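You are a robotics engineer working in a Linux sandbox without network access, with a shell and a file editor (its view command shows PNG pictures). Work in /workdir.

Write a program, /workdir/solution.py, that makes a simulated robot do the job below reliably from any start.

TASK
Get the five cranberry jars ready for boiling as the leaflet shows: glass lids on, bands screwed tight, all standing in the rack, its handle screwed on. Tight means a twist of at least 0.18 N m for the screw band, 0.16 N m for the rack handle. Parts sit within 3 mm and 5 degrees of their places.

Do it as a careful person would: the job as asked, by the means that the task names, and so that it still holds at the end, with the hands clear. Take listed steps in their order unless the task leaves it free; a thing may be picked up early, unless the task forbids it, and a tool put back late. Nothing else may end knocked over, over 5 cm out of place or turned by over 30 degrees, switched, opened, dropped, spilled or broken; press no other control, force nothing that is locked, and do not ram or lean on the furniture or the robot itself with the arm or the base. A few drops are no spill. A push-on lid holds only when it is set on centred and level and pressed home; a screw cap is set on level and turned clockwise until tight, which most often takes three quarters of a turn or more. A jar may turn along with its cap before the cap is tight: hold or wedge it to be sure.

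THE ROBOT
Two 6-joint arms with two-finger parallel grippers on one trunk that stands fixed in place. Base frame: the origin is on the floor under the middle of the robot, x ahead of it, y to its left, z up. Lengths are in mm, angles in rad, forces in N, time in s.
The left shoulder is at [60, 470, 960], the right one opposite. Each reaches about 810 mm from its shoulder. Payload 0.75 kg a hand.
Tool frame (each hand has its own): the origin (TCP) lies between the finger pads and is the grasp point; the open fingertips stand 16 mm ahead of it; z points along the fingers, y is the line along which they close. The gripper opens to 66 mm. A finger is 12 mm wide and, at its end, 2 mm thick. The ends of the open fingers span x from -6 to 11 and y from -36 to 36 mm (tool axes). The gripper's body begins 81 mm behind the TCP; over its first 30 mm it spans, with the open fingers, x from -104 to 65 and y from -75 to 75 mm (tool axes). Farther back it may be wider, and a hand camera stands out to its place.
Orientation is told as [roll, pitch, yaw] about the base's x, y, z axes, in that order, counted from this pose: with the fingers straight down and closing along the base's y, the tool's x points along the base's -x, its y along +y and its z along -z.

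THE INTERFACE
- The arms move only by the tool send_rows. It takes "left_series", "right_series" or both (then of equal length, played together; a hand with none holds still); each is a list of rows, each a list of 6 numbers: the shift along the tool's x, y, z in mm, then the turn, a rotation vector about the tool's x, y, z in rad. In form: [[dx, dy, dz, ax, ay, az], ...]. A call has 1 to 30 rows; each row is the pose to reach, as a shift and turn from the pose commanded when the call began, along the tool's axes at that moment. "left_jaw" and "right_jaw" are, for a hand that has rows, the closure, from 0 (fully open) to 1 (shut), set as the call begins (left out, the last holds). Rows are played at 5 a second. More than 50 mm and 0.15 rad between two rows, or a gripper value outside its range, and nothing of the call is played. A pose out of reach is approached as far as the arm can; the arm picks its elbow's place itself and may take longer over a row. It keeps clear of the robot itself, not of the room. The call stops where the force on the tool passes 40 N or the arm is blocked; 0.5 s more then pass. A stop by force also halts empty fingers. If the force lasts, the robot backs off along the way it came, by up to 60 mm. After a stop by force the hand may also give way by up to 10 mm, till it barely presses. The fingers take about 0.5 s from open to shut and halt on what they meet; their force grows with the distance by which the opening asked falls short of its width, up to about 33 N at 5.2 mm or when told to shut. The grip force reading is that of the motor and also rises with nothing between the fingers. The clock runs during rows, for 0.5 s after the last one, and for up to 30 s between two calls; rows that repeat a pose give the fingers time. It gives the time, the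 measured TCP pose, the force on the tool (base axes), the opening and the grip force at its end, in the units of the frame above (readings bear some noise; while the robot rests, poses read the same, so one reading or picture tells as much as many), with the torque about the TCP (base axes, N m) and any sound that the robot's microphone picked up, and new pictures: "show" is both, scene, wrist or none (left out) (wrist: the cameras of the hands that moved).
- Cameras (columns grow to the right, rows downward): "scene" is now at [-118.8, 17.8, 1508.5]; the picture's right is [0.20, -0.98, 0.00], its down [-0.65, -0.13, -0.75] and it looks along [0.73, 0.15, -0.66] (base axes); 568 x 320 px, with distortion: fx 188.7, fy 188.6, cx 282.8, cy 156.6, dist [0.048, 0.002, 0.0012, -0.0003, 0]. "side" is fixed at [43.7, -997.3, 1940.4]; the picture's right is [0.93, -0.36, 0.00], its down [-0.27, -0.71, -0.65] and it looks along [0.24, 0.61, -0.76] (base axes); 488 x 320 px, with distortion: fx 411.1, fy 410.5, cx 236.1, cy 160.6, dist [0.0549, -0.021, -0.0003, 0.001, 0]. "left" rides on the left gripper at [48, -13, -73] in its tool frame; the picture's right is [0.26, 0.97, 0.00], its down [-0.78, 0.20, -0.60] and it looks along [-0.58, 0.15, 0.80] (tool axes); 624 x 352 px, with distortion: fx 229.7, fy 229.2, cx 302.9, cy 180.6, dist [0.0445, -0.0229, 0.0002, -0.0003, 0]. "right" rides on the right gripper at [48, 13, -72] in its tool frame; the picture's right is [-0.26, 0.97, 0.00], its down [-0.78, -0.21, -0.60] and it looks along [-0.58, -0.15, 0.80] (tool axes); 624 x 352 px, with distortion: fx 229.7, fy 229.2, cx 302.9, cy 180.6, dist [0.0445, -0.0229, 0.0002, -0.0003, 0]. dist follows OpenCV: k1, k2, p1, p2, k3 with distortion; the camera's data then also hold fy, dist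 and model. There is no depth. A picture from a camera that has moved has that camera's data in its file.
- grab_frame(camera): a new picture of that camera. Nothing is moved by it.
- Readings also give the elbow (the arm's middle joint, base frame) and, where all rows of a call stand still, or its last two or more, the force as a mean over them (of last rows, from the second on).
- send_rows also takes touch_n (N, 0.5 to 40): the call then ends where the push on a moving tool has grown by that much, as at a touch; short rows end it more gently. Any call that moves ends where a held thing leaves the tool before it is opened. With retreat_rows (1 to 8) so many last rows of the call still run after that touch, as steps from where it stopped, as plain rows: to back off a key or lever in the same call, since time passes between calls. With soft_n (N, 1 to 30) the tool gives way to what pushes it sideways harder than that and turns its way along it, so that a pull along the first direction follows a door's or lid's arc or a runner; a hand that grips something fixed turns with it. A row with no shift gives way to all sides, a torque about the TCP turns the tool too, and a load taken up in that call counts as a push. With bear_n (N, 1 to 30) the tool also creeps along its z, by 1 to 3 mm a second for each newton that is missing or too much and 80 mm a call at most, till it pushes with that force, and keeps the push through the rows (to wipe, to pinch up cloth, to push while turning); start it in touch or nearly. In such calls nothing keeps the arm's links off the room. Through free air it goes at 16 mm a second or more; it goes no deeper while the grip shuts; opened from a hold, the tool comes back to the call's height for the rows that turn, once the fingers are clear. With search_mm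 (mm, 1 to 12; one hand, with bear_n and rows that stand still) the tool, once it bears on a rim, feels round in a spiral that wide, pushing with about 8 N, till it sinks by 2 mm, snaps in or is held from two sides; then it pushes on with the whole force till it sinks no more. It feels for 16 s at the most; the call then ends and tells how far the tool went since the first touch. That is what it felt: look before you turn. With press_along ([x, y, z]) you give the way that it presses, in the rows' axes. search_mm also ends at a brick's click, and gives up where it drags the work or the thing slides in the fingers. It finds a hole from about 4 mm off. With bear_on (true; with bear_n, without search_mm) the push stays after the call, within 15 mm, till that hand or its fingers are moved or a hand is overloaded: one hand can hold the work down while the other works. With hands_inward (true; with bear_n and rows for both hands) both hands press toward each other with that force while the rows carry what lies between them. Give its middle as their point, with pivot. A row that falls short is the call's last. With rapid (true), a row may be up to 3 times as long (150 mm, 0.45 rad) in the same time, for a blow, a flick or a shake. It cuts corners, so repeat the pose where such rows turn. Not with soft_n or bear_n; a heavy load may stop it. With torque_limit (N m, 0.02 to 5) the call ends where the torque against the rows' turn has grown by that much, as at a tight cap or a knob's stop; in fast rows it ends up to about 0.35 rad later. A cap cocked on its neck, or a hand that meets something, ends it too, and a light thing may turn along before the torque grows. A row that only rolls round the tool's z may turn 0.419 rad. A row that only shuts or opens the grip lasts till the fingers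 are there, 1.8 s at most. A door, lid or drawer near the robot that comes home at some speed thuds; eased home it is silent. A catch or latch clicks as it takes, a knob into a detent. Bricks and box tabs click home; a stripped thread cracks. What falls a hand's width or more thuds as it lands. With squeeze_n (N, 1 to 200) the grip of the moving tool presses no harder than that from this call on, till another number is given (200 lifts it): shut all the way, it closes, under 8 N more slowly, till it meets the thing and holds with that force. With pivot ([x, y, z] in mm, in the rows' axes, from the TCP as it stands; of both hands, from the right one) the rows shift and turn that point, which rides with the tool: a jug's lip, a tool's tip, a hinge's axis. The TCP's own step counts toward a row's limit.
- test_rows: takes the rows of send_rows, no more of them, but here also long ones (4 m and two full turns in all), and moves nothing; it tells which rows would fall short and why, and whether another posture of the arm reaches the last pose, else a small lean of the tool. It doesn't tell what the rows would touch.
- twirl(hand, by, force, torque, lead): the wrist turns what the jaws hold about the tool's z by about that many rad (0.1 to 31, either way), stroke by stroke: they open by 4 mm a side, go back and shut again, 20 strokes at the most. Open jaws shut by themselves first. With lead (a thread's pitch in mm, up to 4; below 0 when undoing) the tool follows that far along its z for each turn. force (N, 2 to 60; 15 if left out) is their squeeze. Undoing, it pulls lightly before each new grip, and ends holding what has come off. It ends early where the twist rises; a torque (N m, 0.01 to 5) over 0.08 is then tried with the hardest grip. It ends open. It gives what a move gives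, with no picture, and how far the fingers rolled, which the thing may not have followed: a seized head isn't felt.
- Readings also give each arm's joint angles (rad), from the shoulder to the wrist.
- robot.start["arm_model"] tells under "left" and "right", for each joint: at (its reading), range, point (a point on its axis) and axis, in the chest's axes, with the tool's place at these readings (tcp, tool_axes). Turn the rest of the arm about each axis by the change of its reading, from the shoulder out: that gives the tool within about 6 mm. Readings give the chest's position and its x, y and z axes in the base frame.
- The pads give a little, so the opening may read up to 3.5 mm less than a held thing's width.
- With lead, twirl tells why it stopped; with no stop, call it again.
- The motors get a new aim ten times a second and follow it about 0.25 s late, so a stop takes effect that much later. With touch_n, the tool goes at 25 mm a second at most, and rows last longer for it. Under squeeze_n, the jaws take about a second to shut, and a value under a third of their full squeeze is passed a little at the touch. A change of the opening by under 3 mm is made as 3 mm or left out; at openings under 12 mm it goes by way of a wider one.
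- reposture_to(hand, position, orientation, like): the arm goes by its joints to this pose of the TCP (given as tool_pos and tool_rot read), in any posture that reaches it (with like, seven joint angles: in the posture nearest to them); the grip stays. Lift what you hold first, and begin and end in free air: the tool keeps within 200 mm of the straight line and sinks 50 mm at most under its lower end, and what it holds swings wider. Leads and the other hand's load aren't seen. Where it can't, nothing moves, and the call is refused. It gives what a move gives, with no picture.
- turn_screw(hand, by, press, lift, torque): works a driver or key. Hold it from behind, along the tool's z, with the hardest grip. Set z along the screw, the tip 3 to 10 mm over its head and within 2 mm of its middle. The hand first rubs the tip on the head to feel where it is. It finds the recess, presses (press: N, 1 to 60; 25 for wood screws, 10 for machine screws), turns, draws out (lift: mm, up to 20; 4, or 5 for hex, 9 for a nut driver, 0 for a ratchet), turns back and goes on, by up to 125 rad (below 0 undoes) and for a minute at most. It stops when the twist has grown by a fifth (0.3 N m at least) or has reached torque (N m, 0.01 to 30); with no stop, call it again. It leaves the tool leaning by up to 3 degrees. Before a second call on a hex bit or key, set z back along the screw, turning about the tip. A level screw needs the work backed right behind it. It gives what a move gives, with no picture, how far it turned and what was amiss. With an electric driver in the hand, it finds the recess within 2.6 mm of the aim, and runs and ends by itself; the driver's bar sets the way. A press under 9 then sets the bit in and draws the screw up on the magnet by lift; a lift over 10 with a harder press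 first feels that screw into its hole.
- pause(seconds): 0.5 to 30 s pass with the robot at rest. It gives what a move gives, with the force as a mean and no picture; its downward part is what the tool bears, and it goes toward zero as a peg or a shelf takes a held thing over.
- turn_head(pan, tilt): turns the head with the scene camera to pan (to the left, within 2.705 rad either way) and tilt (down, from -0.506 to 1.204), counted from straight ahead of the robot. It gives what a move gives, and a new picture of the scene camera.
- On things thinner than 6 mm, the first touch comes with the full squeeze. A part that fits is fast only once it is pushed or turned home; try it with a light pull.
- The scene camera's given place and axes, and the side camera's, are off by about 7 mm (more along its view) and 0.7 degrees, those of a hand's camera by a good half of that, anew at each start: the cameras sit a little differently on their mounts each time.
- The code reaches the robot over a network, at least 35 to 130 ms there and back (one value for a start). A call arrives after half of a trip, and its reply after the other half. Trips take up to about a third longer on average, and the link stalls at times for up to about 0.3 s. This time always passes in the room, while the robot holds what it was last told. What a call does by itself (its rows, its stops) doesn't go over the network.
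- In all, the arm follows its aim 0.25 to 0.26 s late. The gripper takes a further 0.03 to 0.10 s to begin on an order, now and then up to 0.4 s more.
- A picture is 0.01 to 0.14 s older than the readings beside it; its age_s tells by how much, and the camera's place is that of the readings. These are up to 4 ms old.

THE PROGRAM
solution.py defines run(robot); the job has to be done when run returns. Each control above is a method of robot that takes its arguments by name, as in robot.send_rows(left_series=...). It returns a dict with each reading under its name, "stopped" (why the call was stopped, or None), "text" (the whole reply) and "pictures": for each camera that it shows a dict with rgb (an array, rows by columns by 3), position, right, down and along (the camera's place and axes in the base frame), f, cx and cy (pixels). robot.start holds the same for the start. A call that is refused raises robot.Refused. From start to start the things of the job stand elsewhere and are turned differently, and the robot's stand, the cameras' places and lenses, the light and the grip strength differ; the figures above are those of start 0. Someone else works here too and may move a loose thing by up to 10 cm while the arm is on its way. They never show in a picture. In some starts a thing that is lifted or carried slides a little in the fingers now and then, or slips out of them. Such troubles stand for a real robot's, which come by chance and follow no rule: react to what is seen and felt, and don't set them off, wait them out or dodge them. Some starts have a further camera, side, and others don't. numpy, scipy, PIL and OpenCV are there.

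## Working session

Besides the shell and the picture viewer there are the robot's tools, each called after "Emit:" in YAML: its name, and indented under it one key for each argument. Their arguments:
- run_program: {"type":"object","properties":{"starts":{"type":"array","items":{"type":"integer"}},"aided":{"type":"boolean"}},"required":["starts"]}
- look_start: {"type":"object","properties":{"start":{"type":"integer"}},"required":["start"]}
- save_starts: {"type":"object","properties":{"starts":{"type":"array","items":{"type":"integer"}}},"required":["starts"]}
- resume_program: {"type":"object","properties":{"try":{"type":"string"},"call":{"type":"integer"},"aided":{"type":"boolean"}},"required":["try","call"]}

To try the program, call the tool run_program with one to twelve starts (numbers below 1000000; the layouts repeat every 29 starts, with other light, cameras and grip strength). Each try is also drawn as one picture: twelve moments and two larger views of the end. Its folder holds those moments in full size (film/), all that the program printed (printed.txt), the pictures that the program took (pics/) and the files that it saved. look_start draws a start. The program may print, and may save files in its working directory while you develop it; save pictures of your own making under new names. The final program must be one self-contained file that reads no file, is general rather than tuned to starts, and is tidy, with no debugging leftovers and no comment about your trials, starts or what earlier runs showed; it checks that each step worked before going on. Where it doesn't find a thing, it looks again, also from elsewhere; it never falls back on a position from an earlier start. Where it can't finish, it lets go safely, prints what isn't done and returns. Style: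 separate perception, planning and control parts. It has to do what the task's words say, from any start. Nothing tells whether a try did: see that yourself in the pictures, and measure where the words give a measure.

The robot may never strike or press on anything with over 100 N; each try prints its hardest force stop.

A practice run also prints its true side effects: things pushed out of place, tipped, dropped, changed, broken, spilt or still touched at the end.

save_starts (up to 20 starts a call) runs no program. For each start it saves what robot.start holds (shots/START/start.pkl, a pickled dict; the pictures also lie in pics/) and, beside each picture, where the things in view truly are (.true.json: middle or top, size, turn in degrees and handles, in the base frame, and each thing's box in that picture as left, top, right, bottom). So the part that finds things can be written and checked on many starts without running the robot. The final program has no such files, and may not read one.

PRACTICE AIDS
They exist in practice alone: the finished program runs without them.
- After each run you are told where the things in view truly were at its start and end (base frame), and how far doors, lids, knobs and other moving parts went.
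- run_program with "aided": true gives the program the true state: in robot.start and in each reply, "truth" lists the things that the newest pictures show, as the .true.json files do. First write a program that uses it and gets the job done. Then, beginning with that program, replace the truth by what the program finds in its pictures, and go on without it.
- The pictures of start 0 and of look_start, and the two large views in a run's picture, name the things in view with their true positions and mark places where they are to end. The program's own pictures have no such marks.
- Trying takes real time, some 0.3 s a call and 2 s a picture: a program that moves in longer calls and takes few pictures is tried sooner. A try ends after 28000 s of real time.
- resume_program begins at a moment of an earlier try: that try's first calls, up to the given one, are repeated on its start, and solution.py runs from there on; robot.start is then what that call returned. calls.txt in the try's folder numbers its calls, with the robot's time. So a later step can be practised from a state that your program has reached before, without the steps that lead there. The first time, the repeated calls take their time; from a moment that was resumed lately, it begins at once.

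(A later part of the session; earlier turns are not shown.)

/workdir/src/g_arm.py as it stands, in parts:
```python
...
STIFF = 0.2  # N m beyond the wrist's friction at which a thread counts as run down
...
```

```bash
cd /workdir && cat src/e_world.py src/f_plan.py
```

```text
class World:
    """What is known of the things: the loose parts, the handle, and the rack with its contents."""

    def __init__(self):
        self.loose, self.handle, self.rack = [], None, None

    def survey(self, views):
        """Calibrate both arms on these views, and take in the things on which several agree."""
        fixes = [fix for view in views for thing in detect(view, (JAR, LID, BAND)) + [find_rack(view, (EMPTY,) * 5)]
                 if thing is not None for fix in fixes_of(view, thing)]
        calibrations = {view.calibration.side: view.calibration for view in views}
        calibrate_joints([calibrations[side] for side in SIDES], fixes)
        racks = [find_rack(view, (EMPTY,) * 5, 0.3) for view in dict.fromkeys(fix.view for fix in fixes if fix.shape is WELL)]
        self.rack = max((rack for rack in racks if rack is not None), key=lambda rack: rack.match, default=None)
        places = [fix.view.camera.hit(fix.view.camera.axes @ fix.local, fix.height) for fix in fixes]
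        groups = [(fix.shape, [there for other, there in zip(fixes, places) if other.shape is fix.shape and gap(here, there) < 8])
                  for fix, here in zip(fixes, places) if fix.shape is not WELL]
        for shape, group in sorted(groups, key=lambda entry: -len(entry[1])):
            foot = np.mean(group, axis=0) * FLAT + TRAY * UP
            if len(group) > 1 and not self.on_rack(foot) and all(gap(foot, thing.foot) > 35 for thing in self.loose):
                self.loose.append(Thing(shape, foot))
        self.seek_handle(views)

    def on_rack(self, point):
        return self.rack is not None and gap(point, self.rack.foot) < RACK.radius

    def jars(self, but=None):
        """All jars, as they may hide other things."""
        return [thing for thing in self.loose if thing.shape is JAR and thing is not but] + (self.rack.jars() if self.rack else [])

    def seek_handle(self, views):
        self.handle = find_handle(views, self.loose + (self.rack.jars() if self.rack else []))
        return self.handle

    def notice(self, view):
        """Take in the loose parts that a view shows from near by."""
        for thing in detect(view, (JAR, LID, BAND), 0.6):
            if self.on_rack(thing.foot) or np.linalg.norm(thing.foot - view.camera.position) > 420:
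                continue
            known = next((other for other in self.loose if gap(other.foot, thing.foot) < 35), None)
            if known is None and view.shows(thing.at(thing.shape.height)[None], self.jars())[0]:
                self.loose.append(Thing(thing.shape, thing.foot * FLAT + TRAY * UP))
            elif known is not None and known.shape is thing.shape and gap(known.foot, thing.foot) > 8:
                known.foot = thing.foot * FLAT + TRAY * UP

    def measure(self, view, thing):
        """A loose part as a close view shows it, standing on tray or table; None if it is gone."""
        blocks = self.jars(but=thing)
        fit = track([view], thing, spread([4, 4, 4], 0.015), blocks=blocks, least=0.4)
        if not looks_right(view, fit):
            return None
        floor = min((TABLE, TRAY), key=lambda height: abs(height - fit.foot[2]))
        if abs(fit.foot[2] - floor) > 5:
            return fit
        top = view.camera.hit(fit.at(thing.shape.height) - view.camera.position, floor + thing.shape.height)
        return track([view], Thing(thing.shape, top - thing.shape.height * UP), spread([1, 1, 0]), (), blocks)

    def follow_rack(self, view):
        """Update the rack's place from a view; False if the view does not show it."""
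        expected = replace(self.rack, foot=self.rack.foot * FLAT + TABLE * UP, axis=UP)
        fit = track([view], expected, spread([3, 3, 1.1], 0.006, 0.03), least=0.12)
        if not looks_right(view, fit):
            fit = find_rack(view, self.rack.stages, 0.3)
        self.rack = fit or self.rack
        return fit is not None

    def advance(self, well, stage):
        self.rack.stages = self.rack.stages[:well] + (stage,) + self.rack.stages[well + 1:]

    def obstacles(self, but=None):
        """Upright cylinders (x, y, radius, top) round all things but one, or all but one well."""
        things = [thing for thing in self.loose if thing is not but]
        if self.rack is not None:
            things += [self.rack.part(well) for well in range(5) if well != but]
        cylinders = [[*thing.foot[:2], max(thing.shape.radius, 27), thing.foot[2] + thing.shape.height] for thing in things]
        if self.handle is not None and self.handle is not but:
            cylinders += [[*self.handle.at(z)[:2], radius, self.handle.at(z)[2] + radius]
                          for z, radius in ((10, 12), (35, 10), (55, 10), (80, 10), (KNOB, 19))]
        return np.array(cylinders).reshape(-1, 4)

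    def measure_part(self, view, well, stage, modes):
        """The uppermost part that a well holds at a stage, as a view shows it; None if it does not."""
        fit = track([view], self.rack.part(well, stage), modes, (3, 1.5), self.rack.jars(but=well), least=0.4)
        return fit if looks_right(view, fit) else None

    def measure_seat(self, view, well, stage):
        """Where the part of a stage has to sit, from what a view shows below it; None if it does not."""
        if stage == FILLED:
            return self.rack.part(well, stage).foot if self.follow_rack(view) else None
        below = self.measure_part(view, well, stage - 1, spread([2.5, 2.5, 1.3]))
        return None if below is None else below.at(STAGES[stage][1] - STAGES[stage - 1][1])


def measure_held(views, held):
    """A thing in the hand as the views show it. The pads keep it in their middle, but it may slide and pivot."""
    modes = np.diag([2.5, 0.5, 2.0, 0.012, 0.04, 0.0])[:5]
    fit = track(views, held, modes, in_hand=True, least=0.25)
    return fit if fit is not None and fit.match > 0.3 else held


def sits_right(part, seat):
    """Whether a part that was seen stands level on its seat."""
    return part is not None and gap(part.foot, seat) < 4.5 and abs(part.foot[2] - seat[2]) < 3.5 and part.axis[2] > np.cos(0.1)


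# ======================================================================================
# Planning: grasps, places and ways
# ======================================================================================

REACH = 588.0  # from shoulder to wrist, with the elbow still bent
ROLL_LIMIT = 2.95
OPEN = 66.0
STAND_OFF = 48.0  # how far behind a grasp the hand stops to look
RACK_PLACE = np.array([301.0, 5.0, TABLE])  # where both hands reach the wells with nearly upright fingers
HANDOVER = np.array([330.0, -30.0, 960.0])

# How a thing is held: the fingertips' height over its foot, and the opening that the jaws then read.
Grip = namedtuple("Grip", "height width")
GRIPS = {JAR: Grip(38.0, 53.1), LID: Grip(7.5, 47.1), BAND: Grip(6.0, 54.2), RACK: Grip(3.5, 21.0),
         HANDLE: Grip(105.0, 32.2)}
ROD_GRIP = Grip(50.0, 4.6)
ON_AXIS = FINGERTIP * [0.25, 1, 1]  # where the fingers hold what the wrist is to turn


def azimuth(side, point):
    return bearing(point - SHOULDER[side])


def nearer_side(point):
    return "left" if point[1] >= 0 else "right"


def parking(side):
    position = np.array([290.0, 440.0 * OUTWARD[side], 1020.0])
    return position, fingers_down(azimuth(side, position))


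def lookouts(side):
    """Poses from which a hand camera sees its half of the table, with the wrist turned in many ways."""
    edge = 520.0 if side == "left" else 400.0
    poses = []
    for x, y, z, lean, yaw in ((540, edge, 975, 0, -1.6), (410, 210, 980, 0, 0.2), (420, 40, 950, 0, -0.1),
                               (380, 0, 980, 0.15, 0.9), (390, edge - 230, 1010, 0, 0.7)):
        position = np.array([x, y * OUTWARD[side], z], float)
        toward = azimuth(side, position)
        poses.append((position, fingers_down(toward + yaw * OUTWARD[side], lean, toward)))
    return poses


def view_of(side, point, height=190.0, yaw=0.0):
    """A pose from which the hand camera looks down on a point, past the open fingers."""
    toward = azimuth(side, point)
    position = point * FLAT + (TABLE + height) * UP - 15 * heading(toward + yaw)
    return position, fingers_down(toward + yaw, lean_for(side, position, toward, 0.0), toward)


def in_reach(side, position, axes, back=STAND_OFF, reach=REACH):
    wrists = position - np.outer([HAND, HAND + back], axes[:, 2])
    return np.linalg.norm(wrists - SHOULDER[side], axis=1).max() <= reach


def lean_for(side, position, toward, back=STAND_OFF, reach=REACH):
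    """The least lean of the fingers to a compass angle with which the TCP gets to a position."""
    return next((lean for lean in np.arange(0, 0.8, 0.02)
                 if in_reach(side, position, fingers_down(toward, lean, toward), back, reach)), 0.8)


def hand_points(opening):
    """Points on the outside of the fingers, the camera and the gripper's body, in the tool frame."""
    half = opening / 2
    sections = ((15, half + 3, -2, 9), (-5, half + 10, -8, 13), (-25, half + 17, -15, 17), (-50, half + 32, -24, 24),
                (-62, 38, 30, 72), (-81, 75, -104, 65))
    return np.array([[x, y * sign, z] for z, y, back, front in sections
                     for x in np.linspace(back, front, 2 + (front - back) // 35) for sign in (-1, 0, 1) if sign or z < -60])


def held_points(held):
    """Points on the outside of a thing in the hand, in the tool frame."""
    across = unit(np.cross(held.axis, Y))
    rim = [np.cos(angle) * across + np.sin(angle) * Y for angle in np.arange(0, 2 * np.pi, np.pi / 6)]
    rings = held.shape.rings + ((held.shape.rings[0][0], 0.0, "all"),)
    return np.array([held.at(height) + radius * out for radius, height, _ in rings for out in rim])


def clearance(points, obstacles):
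    """The least distance of points from the cylinders, and from the upright things behind the workspace."""
    beside = np.linalg.norm(points[:, None, :2] - obstacles[:, :2], axis=2) - obstacles[:, 2]
    behind = WORKSPACE[1][0] + 10 + 0.5 * (points[:, 2] - TABLE) - points[:, 0]
    return min(np.maximum(beside, points[:, 2:] - obstacles[:, 3]).min(initial=np.inf), behind.min())


def easiest(side, poses, opening, obstacles):
    """Of the poses in reach, the one that best unites room for the hand with an unstrained wrist."""
    def strain(pose):
        position, axes = pose
        room = clearance(position + hand_points(opening) @ axes.T, obstacles)
        _, _, _, _, bend, roll = inverse(side, *pose)
        return 1.5 * max(0.0, 12 - room) + 25 * np.arccos(min(1.0, -axes[2, 2])) + 2 * abs(roll) + 40 * max(0.0, 0.6 - bend)

    return min((pose for pose in poses if in_reach(side, *pose, reach=REACH + 6)), key=strain, default=None)


def plan_grasp(side, thing, seat, obstacles):
    """The tool's pose for taking a standing thing such that it can also be set on `seat`."""
    height = GRIPS[thing.shape].height
    point, target = thing.at(height), seat + (height + FINGERTIP[2]) * UP
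    least = lean_for(side, target, azimuth(side, seat))
    poses = []
    for yaw in azimuth(side, point) + np.linspace(-1.6, 1.6, 33):
        lean = max(least, lean_for(side, point - fingers_down(yaw) @ FINGERTIP * [1, 1, 0.8], yaw))
        axes = fingers_down(yaw, lean, yaw)
        poses.append((point + 3 * np.sin(lean) * UP - axes @ FINGERTIP, axes))
    return easiest(side, poses, OPEN, obstacles)


def plan_rack_grasp(side, centre):
    """The tool's pose for taking the rack by the collar of its stud."""
    point, toward = centre * FLAT + (TABLE + GRIPS[RACK].height) * UP, azimuth(side, centre)
    axes = fingers_down(toward, lean_for(side, point + FINGERTIP[2] * UP, toward), toward)
    return point - axes @ FINGERTIP, axes


def plan_standing_grasp(side, handle):
    """The tool's pose for taking the standing handle by its knob, as upright as can be."""
    point, toward = handle.at(GRIPS[HANDLE].height), azimuth(side, handle.foot)
    axes = fingers_down(toward, lean_for(side, point + FINGERTIP[2] * UP, toward, 20.0, REACH + 8), toward)
    return point - axes @ ON_AXIS, axes


def plan_rod_grasp(side, handle):
    """The tool's pose for taking the lying handle by its rod, with the camera over the socket."""
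    point, toward = handle.at(ROD_GRIP.height) - 7.5 * UP, azimuth(side, handle.foot)
    yaw = toward + np.clip(wrap(bearing(handle.axis) - toward), -ROLL_LIMIT, ROLL_LIMIT)
    axes = fingers_down(yaw, lean_for(side, point + FINGERTIP[2] * UP, toward), toward)
    return point - axes @ FINGERTIP, axes


def choose_well(rack, stage, thing, side):
    """Jars fill the far wells first, so that none is carried over another; other parts go to the arm's side."""
    wells = [well for well in range(5) if rack.stages[well] == stage - 1]
    if stage == FILLED:
        return max(wells, key=lambda well: gap(rack.part(well).foot, thing.foot))
    return min(wells, key=lambda well: gap(rack.part(well).foot, SHOULDER[side]))


def free_spot(side, obstacles):
    """A place on the bare table, on that arm's side, that is far from all things."""
    spots = [np.array([315.0, y * OUTWARD[side], TABLE]) for y in (210, 250, 290, 330, 370)]
    return max(spots, key=lambda spot: min(70.0, clearance(spot[None], obstacles)))


def upright(held, axes):
    """Tool axes near the given ones in which the held thing stands upright."""
    tilt = np.cross(axes @ held.axis, UP)
    return turn(unit(tilt) * np.arcsin(min(1.0, np.linalg.norm(tilt)))) @ axes


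def plan_setting(side, held, seat, obstacles):
    """The tool's pose for setting the held thing upright on a seat."""
    turns = [upright(held, fingers_down(yaw)) for yaw in azimuth(side, seat) + np.linspace(-1.6, 1.6, 33)]
    return easiest(side, [(seat - axes @ held.foot, axes) for axes in turns], OPEN, obstacles)


def wound_back(side, point):
    """Upright tool axes from which the wrist can roll clockwise for nearly a full turn."""
    return fingers_down(azimuth(side, point) + ROLL_LIMIT - 0.08)


def plan_handover(held):
    """The left tool's pose for offering the knob of the handle that it holds by the rod."""
    axes = fingers_down(-np.pi / 2, np.pi / 4, -np.pi / 2) @ turn(np.cross(held.axis, -X))
    return HANDOVER - axes @ held.at(KNOB), axes


def plan_knob_grasp(handle):
    """The right tool's pose for taking the offered handle by its knob, in line with its rod."""
    axes = fingers_down(np.pi / 2, np.pi / 4, np.pi / 2)
    axes = turn(np.cross(axes[:, 2], -handle.axis)) @ axes
    return handle.at(GRIPS[HANDLE].height) - axes @ ON_AXIS, axes


def joint_line(side, joints, position, axes, step, swing=0.1):
    """Joint angles along a straight way of the tool, in steps of that length and angle at most."""
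    start, start_axes = forward(side, joints)
    roll = inverse(side, position, axes)[5]

    def joints_at(share):
        along = unit(start_axes[:, 2] + share * (axes[:, 2] - start_axes[:, 2]))
        across = unit(np.cross(Y, along))
        wrist = start + share * (position - start) - HAND * along - SHOULDER[side]
        wrist *= min(1.0, (REACH + 10) / np.linalg.norm(wrist))
        arm = inverse(side, SHOULDER[side] + wrist + HAND * along, np.c_[across, np.cross(along, across), along])
        return np.r_[arm[:5], joints[5] + share * (roll - joints[5])]

    count = int(np.linalg.norm(position - start) / step) + 1
    for _ in range(6):
        path = [joints_at(share) for share in np.arange(1, count + 1) / count]
        frames = [start_axes] + [forward(side, pose)[1] for pose in path]
        widest = max(np.linalg.norm(turn_of(a.T @ b)) for a, b in zip(frames, frames[1:]))
        if widest <= swing:
            break
        count = min(int(count * widest / swing) + 1, 150)
    return path


def plan_way(side, joints, position, axes, points, obstacles, step):
    """Joint angles that take the tool up, across and down, with its `points` clear of all things."""
    height = -np.inf
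    for pose in joint_line(side, joints, position, axes, 10.0, 0.08):
        tcp, turned = forward(side, pose)
        offsets = points @ turned.T
        near = np.linalg.norm((tcp + offsets)[:, None, :2] - obstacles[:, :2], axis=2) < obstacles[:, 2] + 12
        floor = np.where(near, obstacles[:, 3] + 15, 0).max(axis=1, initial=TRAY + 28)
        height = max(height, (floor - offsets[:, 2]).max())
    start, start_axes = forward(side, joints)
    path = [joints]
    if start[2] < height - 2:
        path += joint_line(side, joints, start * FLAT + height * UP, start_axes, 20.0)
        path += path[-1:]
    path += joint_line(side, path[-1], position * FLAT + max(height, position[2]) * UP, axes, step)
    if position[2] < height - 2:
        path += path[-1:] + joint_line(side, path[-1], position, axes, 20.0)
    return path[1:]


def probing_pattern(spacing):
    """Offsets at which to try a part that has not sunk in, nearest first."""
    return [np.zeros(3)] * 4 + [ring * spacing * heading(angle) for ring, count in ((1, 6), (2, 8))
                                for angle in np.arange(count) * 2 * np.pi / count]
```

```bash
cd /workdir; ls dev; ls -d runs/* 2>/dev/null | tail -20; ls
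```

```text
build.sh
cands.pkl
cmds.pkl
cmds.py
ctl.py
debug.py
ds.py
e1.py
e2.py
e3.py
e4.py
e5.py
e6.py
e7.py
e8.py
e_body.py
ed.py
ev.py
fake.py
geo.py
ins.py
kin.py
lib0.py
load.py
lp.py
mont.py
obs.py
obs2.py
plot.py
poses.pkl
poses2.pkl
resume.py
strokes.py
sv.py
t1.py
t10.py
t11.py
t12.py
t13.py
t14.py
t15.py
t16.py
t17.py
t18.py
t19.py
t2.py
t20.py
t21.py
t22.py
t23.py
t3.py
t30.pkl
t30.py
t31.py
t32.py
t33.pkl
t33.py
t34.py
t35.py
t36.py
t4.py
t40.pkl
t40.py
t41.py
t42.py
t43.py
t44.py
t45.py
t5.py
t6.py
t7.py
t8.py
t9.py
tr.sh
runs/015_start57
runs/015_start58
runs/015_start60
runs/016_start1
runs/016_start2
runs/016_start22
runs/016_start3
runs/017_start1
runs/017_start2
runs/017_start22
runs/017_start3
runs/018_start1
runs/019_start1
runs/019_start12
runs/019_start2
runs/019_start22
runs/020_start1
runs/020_start12
runs/020_start22
runs/020_start3
dev
pics
runs
shots
solution.py
src
start0
view
```

```bash
cd /workdir
cat dev/debug.py dev/lp.py dev/sv.py dev/load.py dev/tr.sh dev/resume.py; cp -r src /tmp/src_020
```

```text
# ---------------------------------------------------------------- practice logging only
import pickle as _pk, sys as _sys, time as _tm, traceback as _tb
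np.set_printoptions(suppress=True, precision=1, linewidth=250)
_LOG, _F, _T0 = [], [None], _tm.time()
def _note(*a): print(*a, file=_F[0], flush=True)
def _fmt(t):
    if not isinstance(t, Thing): return str(t)
    return '%s %s ax(%.3f %.3f) m%.2f' % (t.shape.name, t.foot.round(1), t.axis[0], t.axis[1], t.match) + (' yaw%.1f' % np.degrees(t.yaw) if t.shape is RACK else '')
def _stack():
    f, n = _sys._getframe(2), []
    while f is not None and f.f_code.co_name != 'run':
        if f.f_code.co_name not in ('send', 'follow', 'attempt', 'work', '<lambda>', 'nudge', 'view_after', 'wrapped', '<listcomp>', 'logged'): n.append(f.f_code.co_name)
        f = f.f_back
    return '.'.join(n[::-1])
class _Spy:
    def __init__(s, r): s.r, s.start, s.Refused = r, r.start, r.Refused; _LOG.append(('start', {}, r.start))
    def send_rows(s, **kw):
        tag = _stack()
        try: rep = s.r.send_rows(**kw)
        except s.Refused as e: _note('REFUSED', tag, e); raise
        _LOG.append((tag, kw, rep)); return rep
def _wrap(owner, name, show):
    fn = getattr(owner, name) if owner is not None else globals()[name]
    def wrapped(*a, **k):
        r = fn(*a, **k); show(r, *a, **k); return r
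    setattr(owner, name, wrapped) if owner is not None else globals().__setitem__(name, wrapped)
_send = Arm.send
def logged(s, commands, opening=None, **o):
    n = len(_LOG)
    try: return _send(s, commands, opening, **o)
    finally:
        if len(_LOG) > n:
            p, R = s.pose; st = s.state; h = s.side
            _note('%d %s t%.0f(%.0f) %s n%d' % (len(_LOG) - 1, h[0], st['clock'], _tm.time() - _T0, _LOG[-1][0], len(commands)), 'tip', p + R @ FINGERTIP, 'z(%.3f %.3f) q6 %.2f' % (R[0, 2], R[1, 2], s.readings[5]),
                  'F', np.array(st[h + '_wrist_force']).round(), 'Tz', st[h + '_wrist_torque'][2], 'w', s.width, 'PIC' if o.get('show') else '', 'STOP ' + st['stopped'] if st['stopped'] else '')
Arm.send = logged
def _truth(t, view=None):
    tr = _LOG[-1][2].get('truth')
    if not tr or t is None or t.shape is HANDLE: return ''
    c = [x for x in tr if x['name'].endswith(t.shape.name)]
    if not c: return ''
    x = min(c, key=lambda x: gap(x['centre'], t.foot)); return '| true %s tilt %s' % (x['centre'], x['tilt'])
_wrap(World, 'survey', lambda r, w, v: _note('  SURVEY', [(s, (c.offsets * 1000).round()) for s, c in {x.calibration.side: x.calibration for x in v}.items()], *['\n    ' + _fmt(t) for t in w.loose + [w.rack, w.handle]]))
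_wrap(World, 'measure', lambda r, w, v, t: _note('    measure', _fmt(r), _truth(r)))
_wrap(World, 'follow_rack', lambda r, w, *a: _note('    rack', r, _fmt(w.rack), _truth(w.rack)))
_wrap(World, 'measure_part', lambda r, w, v, well, stage, *a: _note('    part', well, _fmt(r), 'rel', None if r is None else r.foot - w.rack.part(well, stage).foot, _truth(r)))
_wrap(World, 'seek_handle', lambda r, *a: _note('    handle', _fmt(r)))
_wrap(None, 'measure_held', lambda r, v, h: _note('    held', _fmt(h), '->', _fmt(r), _truth(r.from_frame(*v[-1].tool)), 'est', r.from_frame(*v[-1].tool).at(r.shape.height / 2)))
_wrap(None, 'calibrate_mount', lambda r, c, v: _note('    mount', c.side, c.mount.position, round(r, 2)))
_wrap(Arm, 'lower', lambda r, s, l, t, *a, **k: _note('    lower off', s.point(l) - t))
_wrap(Arm, 'stroke', lambda r, *a: _note('    stroke', r))
_wrap(Arm, 'wrench', lambda r, *a: _note('    wrench', r))
_STATES, _attempt = {}, Job.attempt
def _plain(t): return None if t is None else (t.shape.name, t.foot.tolist(), t.axis.tolist(), float(t.yaw), t.stages)
def attempt(job, step, *a):
    w = job.world; _note('STEP', len(_LOG) - 1, step.__name__, *[getattr(x, 'side', x) for x in a])
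    _STATES[len(_LOG) - 1] = dict(loose=[_plain(t) for t in w.loose], rack=_plain(w.rack), handle=_plain(w.handle), arms={h: dict(lens=[x.tolist() for x in m.calibration.mount.lens],
        p=m.calibration.mount.position.tolist(), R=m.calibration.mount.axes.tolist(), o=m.calibration.offsets.tolist(), lag=m.lag.tolist()) for h, m in job.arms.items()})
    return _attempt(job, step, *a)
Job.attempt = attempt
_run, _print = run, print
def print(*a, **k):
    _print(*a, **k)
    if 'file' not in k: _print('!!', *a, file=_F[0], flush=True)
def run(robot):
    _F[0] = open(type(robot).__dict__.get('trace', 'trace.txt'), 'w')
    try: _run(_Spy(robot))
    except Exception: _note(_tb.format_exc()); raise
    finally:
        if 'trace' not in type(robot).__dict__: _pk.dump(_LOG, open('log.pkl', 'wb')); _pk.dump(_STATES, open('states.pkl', 'wb'))
"""lp.py run out [idx...] : montage of logged pictures"""
import sys,pickle,cv2,numpy as np,argparse
a=argparse.ArgumentParser(); a.add_argument('run'); a.add_argument('idx',nargs='*'); a.add_argument('-c',type=int,default=3); a.add_argument('-s',type=float,default=.75); a.add_argument('-o',default='view/a.png'); a.add_argument('--crop',type=int,nargs=4); a.add_argument('-l',action='store_true'); a=a.parse_args()
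L=pickle.load(open(f'runs/{a.run}/log.pkl','rb')); P=[(i,e[0],c,p) for i,e in enumerate(L) for c,p in (e[-1].get('pictures') or {}).items()]
if a.l or not a.idx: print(' '.join(f'{i}{c[0]}:{t}' for i,t,c,p in P)); sys.exit()
ims=[]
for i,t,c,p in P:
    if str(i)+c[0] in a.idx or (str(i) in a.idx and c in('left','right')):
        im=p['rgb'][...,::-1]
        if c in('left','right'): im=im[::-1,::-1]
        im=cv2.resize(im,(624,352))
        if a.crop: im=im[a.crop[1]:a.crop[3],a.crop[0]:a.crop[2]]
        im=cv2.resize(im,None,fx=a.s,fy=a.s,interpolation=cv2.INTER_AREA if a.s<1 else cv2.INTER_CUBIC); cv2.putText(im,f'{i}{c[0]} {t}',(5,18),0,.55,(0,255,255),1); ims.append(im)
while len(ims)%a.c: ims.append(ims[0]*0)
cv2.imwrite(a.o,np.vstack([np.hstack(ims[i:i+a.c]) for i in range(0,len(ims),a.c)]))
"""helpers: states of a run"""
exec(open('/workdir/dev/ds.py').read())
SH={s.name:s for s in (JAR,LID,BAND,RACK,HANDLE)}
def _thing(p): return None if p is None else Thing(SH[p[0]],np.array(p[1]),np.array(p[2]),p[3],tuple(p[4]))
class Run:
    def __init__(s,run):
        s.name=run; s.L=log(run); s.S=pickle.load(open(f'/workdir/runs/{run}/states.pkl','rb')); last=s.S[max(s.S)]; s.cal={}
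        for h,a in last['arms'].items():
            c=Calibration.__new__(Calibration); c.side,c.offsets,c.mount=h,np.array(a['o']),Camera(tuple(np.array(x) for x in a['lens']),np.array(a['p']),np.array(a['R'])); s.cal[h]=c
    def view(s,i): r=s.L[i][1]; h=[k for k in r['pictures'] if k in SIDES][0]; return View(s.cal[h],r)
    def world(s,i):
        st=s.S[max(k for k in s.S if k<i)]; w=World(); w.loose,w.rack,w.handle=[_thing(t) for t in st['loose']],_thing(st['rack']),_thing(st['handle']); return w
def sheet(ims,c=2,out='/workdir/view/a.png'):
    while len(ims)%c: ims.append(ims[0]*0)
    cv2.imwrite(out,np.vstack([np.hstack(ims[i:i+c]) for i in range(0,len(ims),c)]))
import glob,pickle,sys,time,json
for _f in sorted(glob.glob('/workdir/src/*.py')): exec(compile(open(_f).read(),_f,'exec'))
sys.path.insert(0,'/workdir/dev'); from mont import mont
np.set_printoptions(suppress=True,precision=2,linewidth=200)
def log(run):
    L=pickle.load(open(f'/workdir/runs/{run}/log.pkl','rb')); last={}; out=[]
    for e in L: last={**last,'pictures':{},**e[-1]}; out.append((e[0],last))
    return out
def truths(r):
    S={'jar':JAR,'lid':LID,'band':BAND,'rack':RACK}; o=[]
    for t in r['truth']:
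        s=S[t['name'].split()[-1]]; h={'jar':34,'lid':6.3,'band':10,'rack':11}[s.name]; z=t['centre'][2]-h
        z=min((745,751,749,z),key=lambda v:abs(v-z) if v!=z else .6)
        o.append(Thing(s,np.array([*t['centre'][:2],z],float),yaw=np.radians(t['yaw']+90),match=t['tilt']))
    return o
def draw(view,things,S=2,cam=None,im=None,col=(0,255,0),text=True):
    cam=cam or view.camera; H,W=view.strength.shape
    if im is None: im=cv2.resize(view.colour[::-1,::-1,::-1].astype(np.uint8),None,fx=S,fy=S,interpolation=cv2.INTER_CUBIC)
    f=lambda u:(np.array([W-1,H-1])-u+.5)*S-.5
    for t in things:
        if t is None: continue
        for u in f(cam.project(outline(t,cam.position)[0])):
            if abs(u).max()<5000: cv2.circle(im,tuple(np.round(u*8).astype(int).tolist()),6,col,-1,cv2.LINE_AA,3)
        u=f(cam.project(t.at(t.shape.height)))
        if text and abs(u).max()<5000: cv2.putText(im,'%s%.2f'%(t.shape.name[0],t.match),(int(u[0])-15,int(u[1])),0,.4,(0,255,255),1)
    return im
#!/bin/bash
# dev/tr.sh RUN from to : compact trace
awk -v a=$2 -v b=$3 '{ if ($1 ~ /^[0-9]+$/) n=$1; if (n>=a && n<=b) print }' /workdir/runs/$1/trace.txt | sed -E 's/ t[0-9]+\([0-9]+\) / /; s/bring_part\.//; s/ +/ /g; s/\[ /[/g; s/ \]/]/g; s/\. / /g; s/\.\]/]/g; s/0\.([0-9]{2,3})/.\1/g; s/ q6 [-0-9.]+//; s/ n[0-9]+ tip//' | cut -c1-190
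"""dev/resume.py RUN idx : builds a practice solution.py that goes on from that STEP of the run (resume_program call=idx)"""
import sys,pickle,os
S=pickle.load(open(f'/workdir/runs/{sys.argv[1]}/states.pkl','rb'))[int(sys.argv[2])]
open('/tmp/res.py','w').write('_S = '+repr(S)+'''
def _thing(p): return None if p is None else Thing({s.name: s for s in (JAR, LID, BAND, RACK, HANDLE)}[p[0]], np.array(p[1]), np.array(p[2]), p[3], tuple(p[4]))
def _ci(c, side, start):
    a = _S['arms'][side]; c.side, c.offsets, c.mount = side, np.array(a['o']), Camera(tuple(np.array(x) for x in a['lens']), np.array(a['p']), np.array(a['R']))
Calibration.__init__ = _ci
def survey(job):
    w = job.world; w.loose, w.rack, w.handle = [_thing(t) for t in _S['loose']], _thing(_S['rack']), _thing(_S['handle'])
    for h, m in job.arms.items(): m.lag = np.array(_S['arms'][h]['lag'])
def draw_rack(job): pass
Job.survey, Job.draw_rack = survey, draw_rack
''')
os.system('/workdir/dev/build.sh d /tmp/res.py')
```

```bash
cd /workdir && python3 dev/lp.py 020_start22 417 418 424 438 440 441 490 492 -c 2; sh dev/tr.sh 020_start22 405 500 | cut -c1-220 | head -150
```

```text
405 r tighten_band.screw_tight.wrench.press [319.8 -62.3 814.8] z(-.012 -.010) F [2 3 21] Tz -.06 w 53.6 
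406 r tighten_band.screw_tight.wrench.roll [319.8 -62.6 814.8] z(-.009 -.014) F [-0 -2 0] Tz -.15 w 53.6 STOP stopped in row 3 (right hand): the torque grew by the amount asked; the commande
407 r tighten_band.screw_tight.wrench.press [319.9 -62.8 814.6] z(-.006 -.009) F [2 2 16] Tz -.08 w 53.6 
408 r tighten_band.screw_tight.wrench.roll [319.7 -62.8 814.6] z(-.005 -.012) F [-1 -2 17] Tz .31 w 53.6 
409 r tighten_band.screw_tight.wrench.roll [319.6 -62.8 814.6] z(-.009 -.012) F [-1 -3 16] Tz .31 w 53.6 
410 r tighten_band.screw_tight.wrench.roll [319.6 -62.9 814.6] z(-.008 -.012) F [1 1 18] Tz .22 w 53.6 
411 r tighten_band.screw_tight.wrench.roll [319.5 -62.9 814.6] z(-.010 -.015) F [-2 -3 17] Tz .45 w 53.6 
412 r tighten_band.screw_tight.wrench.relax [319.5 -62.9 814.8] z(-.010 -.015) F [3 4 -5] Tz .06 w 53.6 
 wrench True
413 r tighten_band.let_go.grip [320.5 -61.3 818.1] z(-.004 -.005) F [2 3 -1] Tz .04 w 66.0 
414 r tighten_band.let_go [320.9 -59.7 871.4] z(.002 .007) F [-0 0 -4] Tz -.07 w 66.0 PIC 
 part 4 band [317.6 -62.6 806.7] ax(.018 -.011) m.81 rel [-3 0.8 1.2] 
STEP 414 set_handle
415 r set_handle.fetch_handle.locate_handle.take_arm.park [305.2 -256.8 938] z(-.005 -.002) F [3 3 -0] Tz .06 w 66.0 
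416 r set_handle.fetch_handle.locate_handle.take_arm.park [285.7 -440.2 1001.9] z(-.008 .004) F [-0 1 -3] Tz .07 w 66.0 
417 l set_handle.fetch_handle.locate_handle.look [466.8 356.7 879.8] z(-.001 -.002) F [-5 1 0] Tz .08 w 65.6 PIC 
418 l set_handle.fetch_handle.locate_handle.look [461 330.2 882.2] z(-.005 -.001) F [-5 2 0] Tz -.04 w 65.6 PIC 
 handle None
419 l set_handle.fetch_handle.locate_handle.views_around.look [539 521.8 959.4] z(.001 .001) F [-7 -1 -1] Tz .07 w 65.6 PIC 
 handle None
420 l set_handle.fetch_handle.locate_handle.views_around.look [406.8 211.9 966] z(-.002 .001) F [-5 3 -2] Tz -.07 w 65.6 PIC 
 handle None
421 l set_handle.fetch_handle.locate_handle.views_around.look [416.7 42.2 935.3] z(.002 -.008) F [-6 8 -2] Tz .03 w 65.6 PIC 
 handle None
422 l set_handle.fetch_handle.locate_handle.views_around.look [379.8 0 966.6] z(.085 -.125) F [6 -9 2] Tz -.05 w 65.6 PIC 
 handle None
423 l set_handle.fetch_handle.locate_handle.views_around.look [385.1 288.1 993.4] z(-.004 .003) F [4 -2 0] Tz .01 w 65.6 PIC 
 handle handle [526.8 558.6 759.2] ax(.023 -.998) m.31
424 l set_handle.fetch_handle.look [529.4 507.6 805.3] z(.004 .002) F [-5 -1 1] Tz 0.1 w 65.5 PIC 
!! Once more, as the handle is not where it was
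425 l set_handle.fetch_handle.locate_handle.look [512.3 520.1 880.6] z(.000 -.001) F [-1 -0 -3] Tz -.05 w 65.6 PIC 
426 l set_handle.fetch_handle.locate_handle.look [516.1 497.2 884.6] z(.005 .002) F [2 0 -2] Tz -.04 w 65.6 PIC 
 handle None
427 l set_handle.fetch_handle.locate_handle.views_around.look [539.6 522.2 957.7] z(-.001 .001) F [-6 -0 -1] Tz .04 w 65.6 PIC 
 handle None
428 l set_handle.fetch_handle.locate_handle.views_around.look [407.4 211.3 964.2] z(-.004 .002) F [-4 3 -1] Tz -.08 w 65.6 PIC 
 handle None
429 l set_handle.fetch_handle.locate_handle.views_around.look [419 44.2 937.9] z(.000 -.007) F [-7 7 -2] Tz .07 w 65.6 PIC 
 handle None
430 l set_handle.fetch_handle.locate_handle.views_around.look [377.5 -1.3 965.9] z(.084 -.121) F [6 -8 3] Tz -.07 w 65.6 PIC 
 handle None
431 l set_handle.fetch_handle.locate_handle.views_around.look [386.3 288 991.7] z(-.006 .001) F [5 -3 0] Tz .04 w 65.6 PIC 
 handle None
432 l set_handle.fetch_handle.locate_handle.views_around.look [234 341.8 957.9] z(-.005 .007) F [3 -2 1] Tz .02 w 65.6 PIC 
 handle None
433 l set_handle.fetch_handle.locate_handle.views_around.look [242 118.6 959.2] z(.001 -.003) F [-2 4 -2] Tz 0.0 w 65.6 PIC 
 handle None
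434 l set_handle.fetch_handle.locate_handle.views_around.take_arm.park [284.9 439.1 1004] z(-.013 -.002) F [1 0 -2] Tz -.03 w 65.6 
435 r set_handle.fetch_handle.locate_handle.views_around.look [538.2 -405.2 956.3] z(-.009 -.001) F [-7 -1 -1] Tz -.05 w 66.0 PIC 
 handle handle [520.8 296.3 763.9] ax(-.891 .449) m.31
436 r set_handle.fetch_handle.take_arm.park [287.4 -439.2 1002.5] z(-.015 -.002) F [4 1 1] Tz .06 w 66.0 
437 l set_handle.fetch_handle.look [416.5 354.6 869.7] z(.006 -.004) F [-4 2 -0] Tz -.07 w 65.6 
438 l set_handle.fetch_handle.look [478.1 317 810.6] z(.006 -.001) F [-4 1 0] Tz -.04 w 65.6 PIC 
!! Once more, as the handle is not where it was
439 l set_handle.fetch_handle.locate_handle.look [468.2 321.5 852.7] z(.006 -.003) F [0 -1 -2] Tz .04 w 65.6 
440 l set_handle.fetch_handle.locate_handle.look [465.6 334.7 885.7] z(-.003 .003) F [-0 0 -3] Tz .05 w 65.6 PIC 
441 l set_handle.fetch_handle.locate_handle.look [460.7 314.6 887.8] z(.004 -.001) F [0 0 -1] Tz -.09 w 65.6 PIC 
 handle None
442 l set_handle.fetch_handle.locate_handle.views_around.look [538.9 522.1 958.5] z(-.003 .002) F [-6 -1 -2] Tz .04 w 65.6 PIC 
 handle None
443 l set_handle.fetch_handle.locate_handle.views_around.look [405 211.7 963.2] z(-.005 .003) F [-5 3 -1] Tz -.03 w 65.6 PIC 
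 handle None
444 l set_handle.fetch_handle.locate_handle.views_around.look [418.9 43.7 936.3] z(.000 -.005) F [-6 7 -3] Tz .07 w 65.6 PIC 
 handle None
445 l set_handle.fetch_handle.locate_handle.views_around.look [377.9 -0.4 966.7] z(.088 -.123) F [6 -8 2] Tz -.07 w 65.6 PIC 
 handle None
446 l set_handle.fetch_handle.locate_handle.views_around.look [387.8 289.1 991.6] z(-.007 .003) F [4 -3 1] Tz .02 w 65.6 PIC 
 handle None
447 l set_handle.fetch_handle.locate_handle.views_around.look [234.5 341.4 958.7] z(-.007 .004) F [2 -2 0] Tz .03 w 65.6 PIC 
 handle None
448 l set_handle.fetch_handle.locate_handle.views_around.look [238.9 117.3 961.3] z(.006 -.000) F [-1 4 -1] Tz -.01 w 65.6 PIC 
 handle None
449 l set_handle.fetch_handle.locate_handle.views_around.take_arm.park [286.5 438.5 1002.8] z(-.010 -.004) F [-0 -0 -2] Tz -.04 w 65.6 
450 r set_handle.fetch_handle.locate_handle.views_around.look [542.7 -402.2 962.6] z(.006 -.003) F [-5 -0 -0] Tz -.05 w 66.0 PIC 
 handle handle [683.4 459.4 750.1] ax(-.704 -.699) m.34
451 r set_handle.fetch_handle.take_arm.park [288.3 -438.2 1002.7] z(-.007 -.003) F [2 0 2] Tz .07 w 66.0 
452 l set_handle.fetch_handle.look [647.7 425.7 799.1] z(.025 -.002) F [-10 1 0] Tz .04 w 65.6 PIC 
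!! Once more, as the handle is not where it was
453 l set_handle.fetch_handle.locate_handle.look [636.1 436.2 885.4] z(.059 -.003) F [9 -1 0] Tz -.04 w 65.6 PIC 
454 l set_handle.fetch_handle.locate_handle.look [633.5 416.5 877] z(.036 -.003) F [-2 1 1] Tz -.08 w 65.6 PIC 
 handle None
455 l set_handle.fetch_handle.locate_handle.views_around.look [539 522.1 957.9] z(-.009 -.002) F [7 0 0] Tz .06 w 65.6 PIC 
 handle None
456 l set_handle.fetch_handle.locate_handle.views_around.look [405.6 210.9 964.1] z(-.004 .002) F [-3 3 -2] Tz -.04 w 65.6 PIC 
 handle None
457 l set_handle.fetch_handle.locate_handle.views_around.look [416.3 43.7 934.5] z(.003 -.004) F [-5 6 -2] Tz .06 w 65.6 PIC 
 handle None
458 l set_handle.fetch_handle.locate_handle.views_around.look [379.6 1 967] z(.085 -.123) F [7 -9 1] Tz -.05 w 65.6 PIC 
 handle None
459 l set_handle.fetch_handle.locate_handle.views_around.look [385.9 290.4 992.4] z(-.003 .001) F [4 -3 1] Tz 0.0 w 65.6 PIC 
 handle None
460 l set_handle.fetch_handle.locate_handle.views_around.look [234.9 339.7 958.8] z(-.011 .005) F [2 -3 1] Tz .08 w 65.6 PIC 
 handle None
461 l set_handle.fetch_handle.locate_handle.views_around.look [241.7 117.8 962.2] z(.004 -.001) F [-2 4 -2] Tz -.04 w 65.6 PIC 
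 handle None
462 l set_handle.fetch_handle.locate_handle.views_around.take_arm.park [285.3 438.2 1000.6] z(-.009 -.000) F [-1 0 -3] Tz .03 w 65.6 
463 r set_handle.fetch_handle.locate_handle.views_around.look [542.7 -403 964.5] z(.012 .002) F [-6 -1 -1] Tz -.07 w 66.0 PIC 
 handle None
464 r set_handle.fetch_handle.locate_handle.views_around.look [406.7 -211.6 966] z(.003 .003) F [2 2 -1] Tz .09 w 66.0 PIC 
 handle None
465 r set_handle.fetch_handle.locate_handle.views_around.look [416.8 -42.3 935.5] z(.001 -.003) F [-7 -8 -3] Tz -.05 w 66.0 PIC 
 handle None
466 r set_handle.fetch_handle.locate_handle.views_around.look [377.9 -0.3 965.4] z(.084 .123) F [2 5 -0] Tz .05 w 66.0 PIC 
 handle None
467 r set_handle.fetch_handle.locate_handle.views_around.look [385.8 -170.4 993.3] z(-.001 .004) F [6 5 0] Tz -.05 w 66.0 PIC 
 handle handle [512.8 400.9 759.8] ax(.997 -.037) m.31
468 r set_handle.fetch_handle.take_arm.park [287.4 -439.9 1003.7] z(-.008 -.001) F [3 -0 2] Tz -.09 w 66.0 
469 l set_handle.fetch_handle.look [560.4 398.1 804.2] z(.005 -.000) F [-6 1 1] Tz -.02 w 65.6 PIC 
!! Once more, as the handle is not where it was
470 l set_handle.fetch_handle.locate_handle.look [549.1 413.4 883.4] z(-.000 -.001) F [1 -0 -3] Tz .06 w 65.6 PIC 
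471 l set_handle.fetch_handle.locate_handle.look [547 390 883.2] z(.001 -.002) F [-1 1 1] Tz -.06 w 65.6 PIC 
 handle None
472 l set_handle.fetch_handle.locate_handle.views_around.look [539.7 521.8 960.3] z(.003 -.001) F [-0 0 -2] Tz .03 w 65.6 PIC 
 handle None
473 l set_handle.fetch_handle.locate_handle.views_around.look [403.5 212.4 964.2] z(-.003 .000) F [-4 3 -1] Tz -.08 w 65.6 PIC 
 handle None
474 l set_handle.fetch_handle.locate_handle.views_around.look [418.7 44.2 935.7] z(-.002 -.003) F [-7 8 -2] Tz .08 w 65.6 PIC 
 handle None
475 l set_handle.fetch_handle.locate_handle.views_around.look [380.7 -0.7 966.6] z(.085 -.128) F [7 -8 2] Tz -.02 w 65.6 PIC 
 handle None
476 l set_handle.fetch_handle.locate_handle.views_around.look [384.7 287.8 993.9] z(-.005 .007) F [4 -2 1] Tz .03 w 65.6 PIC 
 handle None
477 l set_handle.fetch_handle.locate_handle.views_around.look [235 340.8 956.8] z(-.008 .003) F [3 -2 1] Tz .05 w 65.6 PIC 
 handle None
478 l set_handle.fetch_handle.locate_handle.views_around.look [242.1 117.7 962.7] z(.005 -.002) F [-2 5 -1] Tz .01 w 65.6 PIC 
 handle None
479 l set_handle.fetch_handle.locate_handle.views_around.take_arm.park [283.8 438 1001.7] z(-.009 -.000) F [-1 0 -2] Tz -.04 w 65.6 
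480 r set_handle.fetch_handle.locate_handle.views_around.look [541.6 -404 966.3] z(.012 .002) F [-6 -1 -2] Tz -.07 w 66.0 PIC 
 handle None
481 r set_handle.fetch_handle.locate_handle.views_around.look [407.3 -210.9 963.7] z(.002 -.004) F [5 3 1] Tz .06 w 66.0 PIC 
 handle None
482 r set_handle.fetch_handle.locate_handle.views_around.look [420.2 -42.8 938.1] z(.001 .008) F [-6 -8 -1] Tz -.07 w 66.0 PIC 
 handle handle [535.6 406.6 756.1] ax(.992 -.077) m.34
483 r set_handle.fetch_handle.take_arm.park [288.6 -439 1002.7] z(-.008 -.005) F [4 0 1] Tz .04 w 66.0 
484 l set_handle.fetch_handle.look [583.7 400.3 803.1] z(.004 -.000) F [-7 2 0] Tz -.04 w 65.6 PIC 
!! Once more, as the handle is not where it was
485 l set_handle.fetch_handle.locate_handle.look [573.7 416.2 882.4] z(.005 -.002) F [-0 -1 -2] Tz .05 w 65.6 PIC 
486 l set_handle.fetch_handle.locate_handle.look [568.8 395.2 884.1] z(-.002 .002) F [5 -1 -0] Tz -.04 w 65.6 PIC 
 handle None
487 l set_handle.fetch_handle.locate_handle.views_around.look [540.2 522.4 957.9] z(.001 -.004) F [1 -1 -2] Tz .03 w 65.6 PIC 
 handle None
488 l set_handle.fetch_handle.locate_handle.views_around.look [405.5 212.7 963.6] z(-.001 .003) F [-4 3 -1] Tz -0.1 w 65.6 PIC 
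 handle None
489 l set_handle.fetch_handle.locate_handle.views_around.look [418.7 42.3 936.7] z(-.003 -.001) F [-7 7 -2] Tz .07 w 65.6 PIC 
 handle None
490 l set_handle.fetch_handle.locate_handle.views_around.look [379 -0.1 966.2] z(.089 -.121) F [6 -9 2] Tz -.07 w 65.6 PIC 
 handle handle [519.4 308.9 752.2] ax(-.907 .404) m.33
491 l set_handle.fetch_handle.look [444.5 231.1 872.1] z(.026 -.037) F [5 -4 -0] Tz 0.0 w 65.6 
492 l set_handle.fetch_handle.look [474.1 328.8 799.8] z(.004 -.001) F [1 -0 2] Tz -.08 w 65.6 PIC 
493 l set_handle.fetch_handle.pick_up.take.move [475.1 335.4 757] z(.005 -.003) F [0 -1 2] Tz -.01 w 31.6 
```

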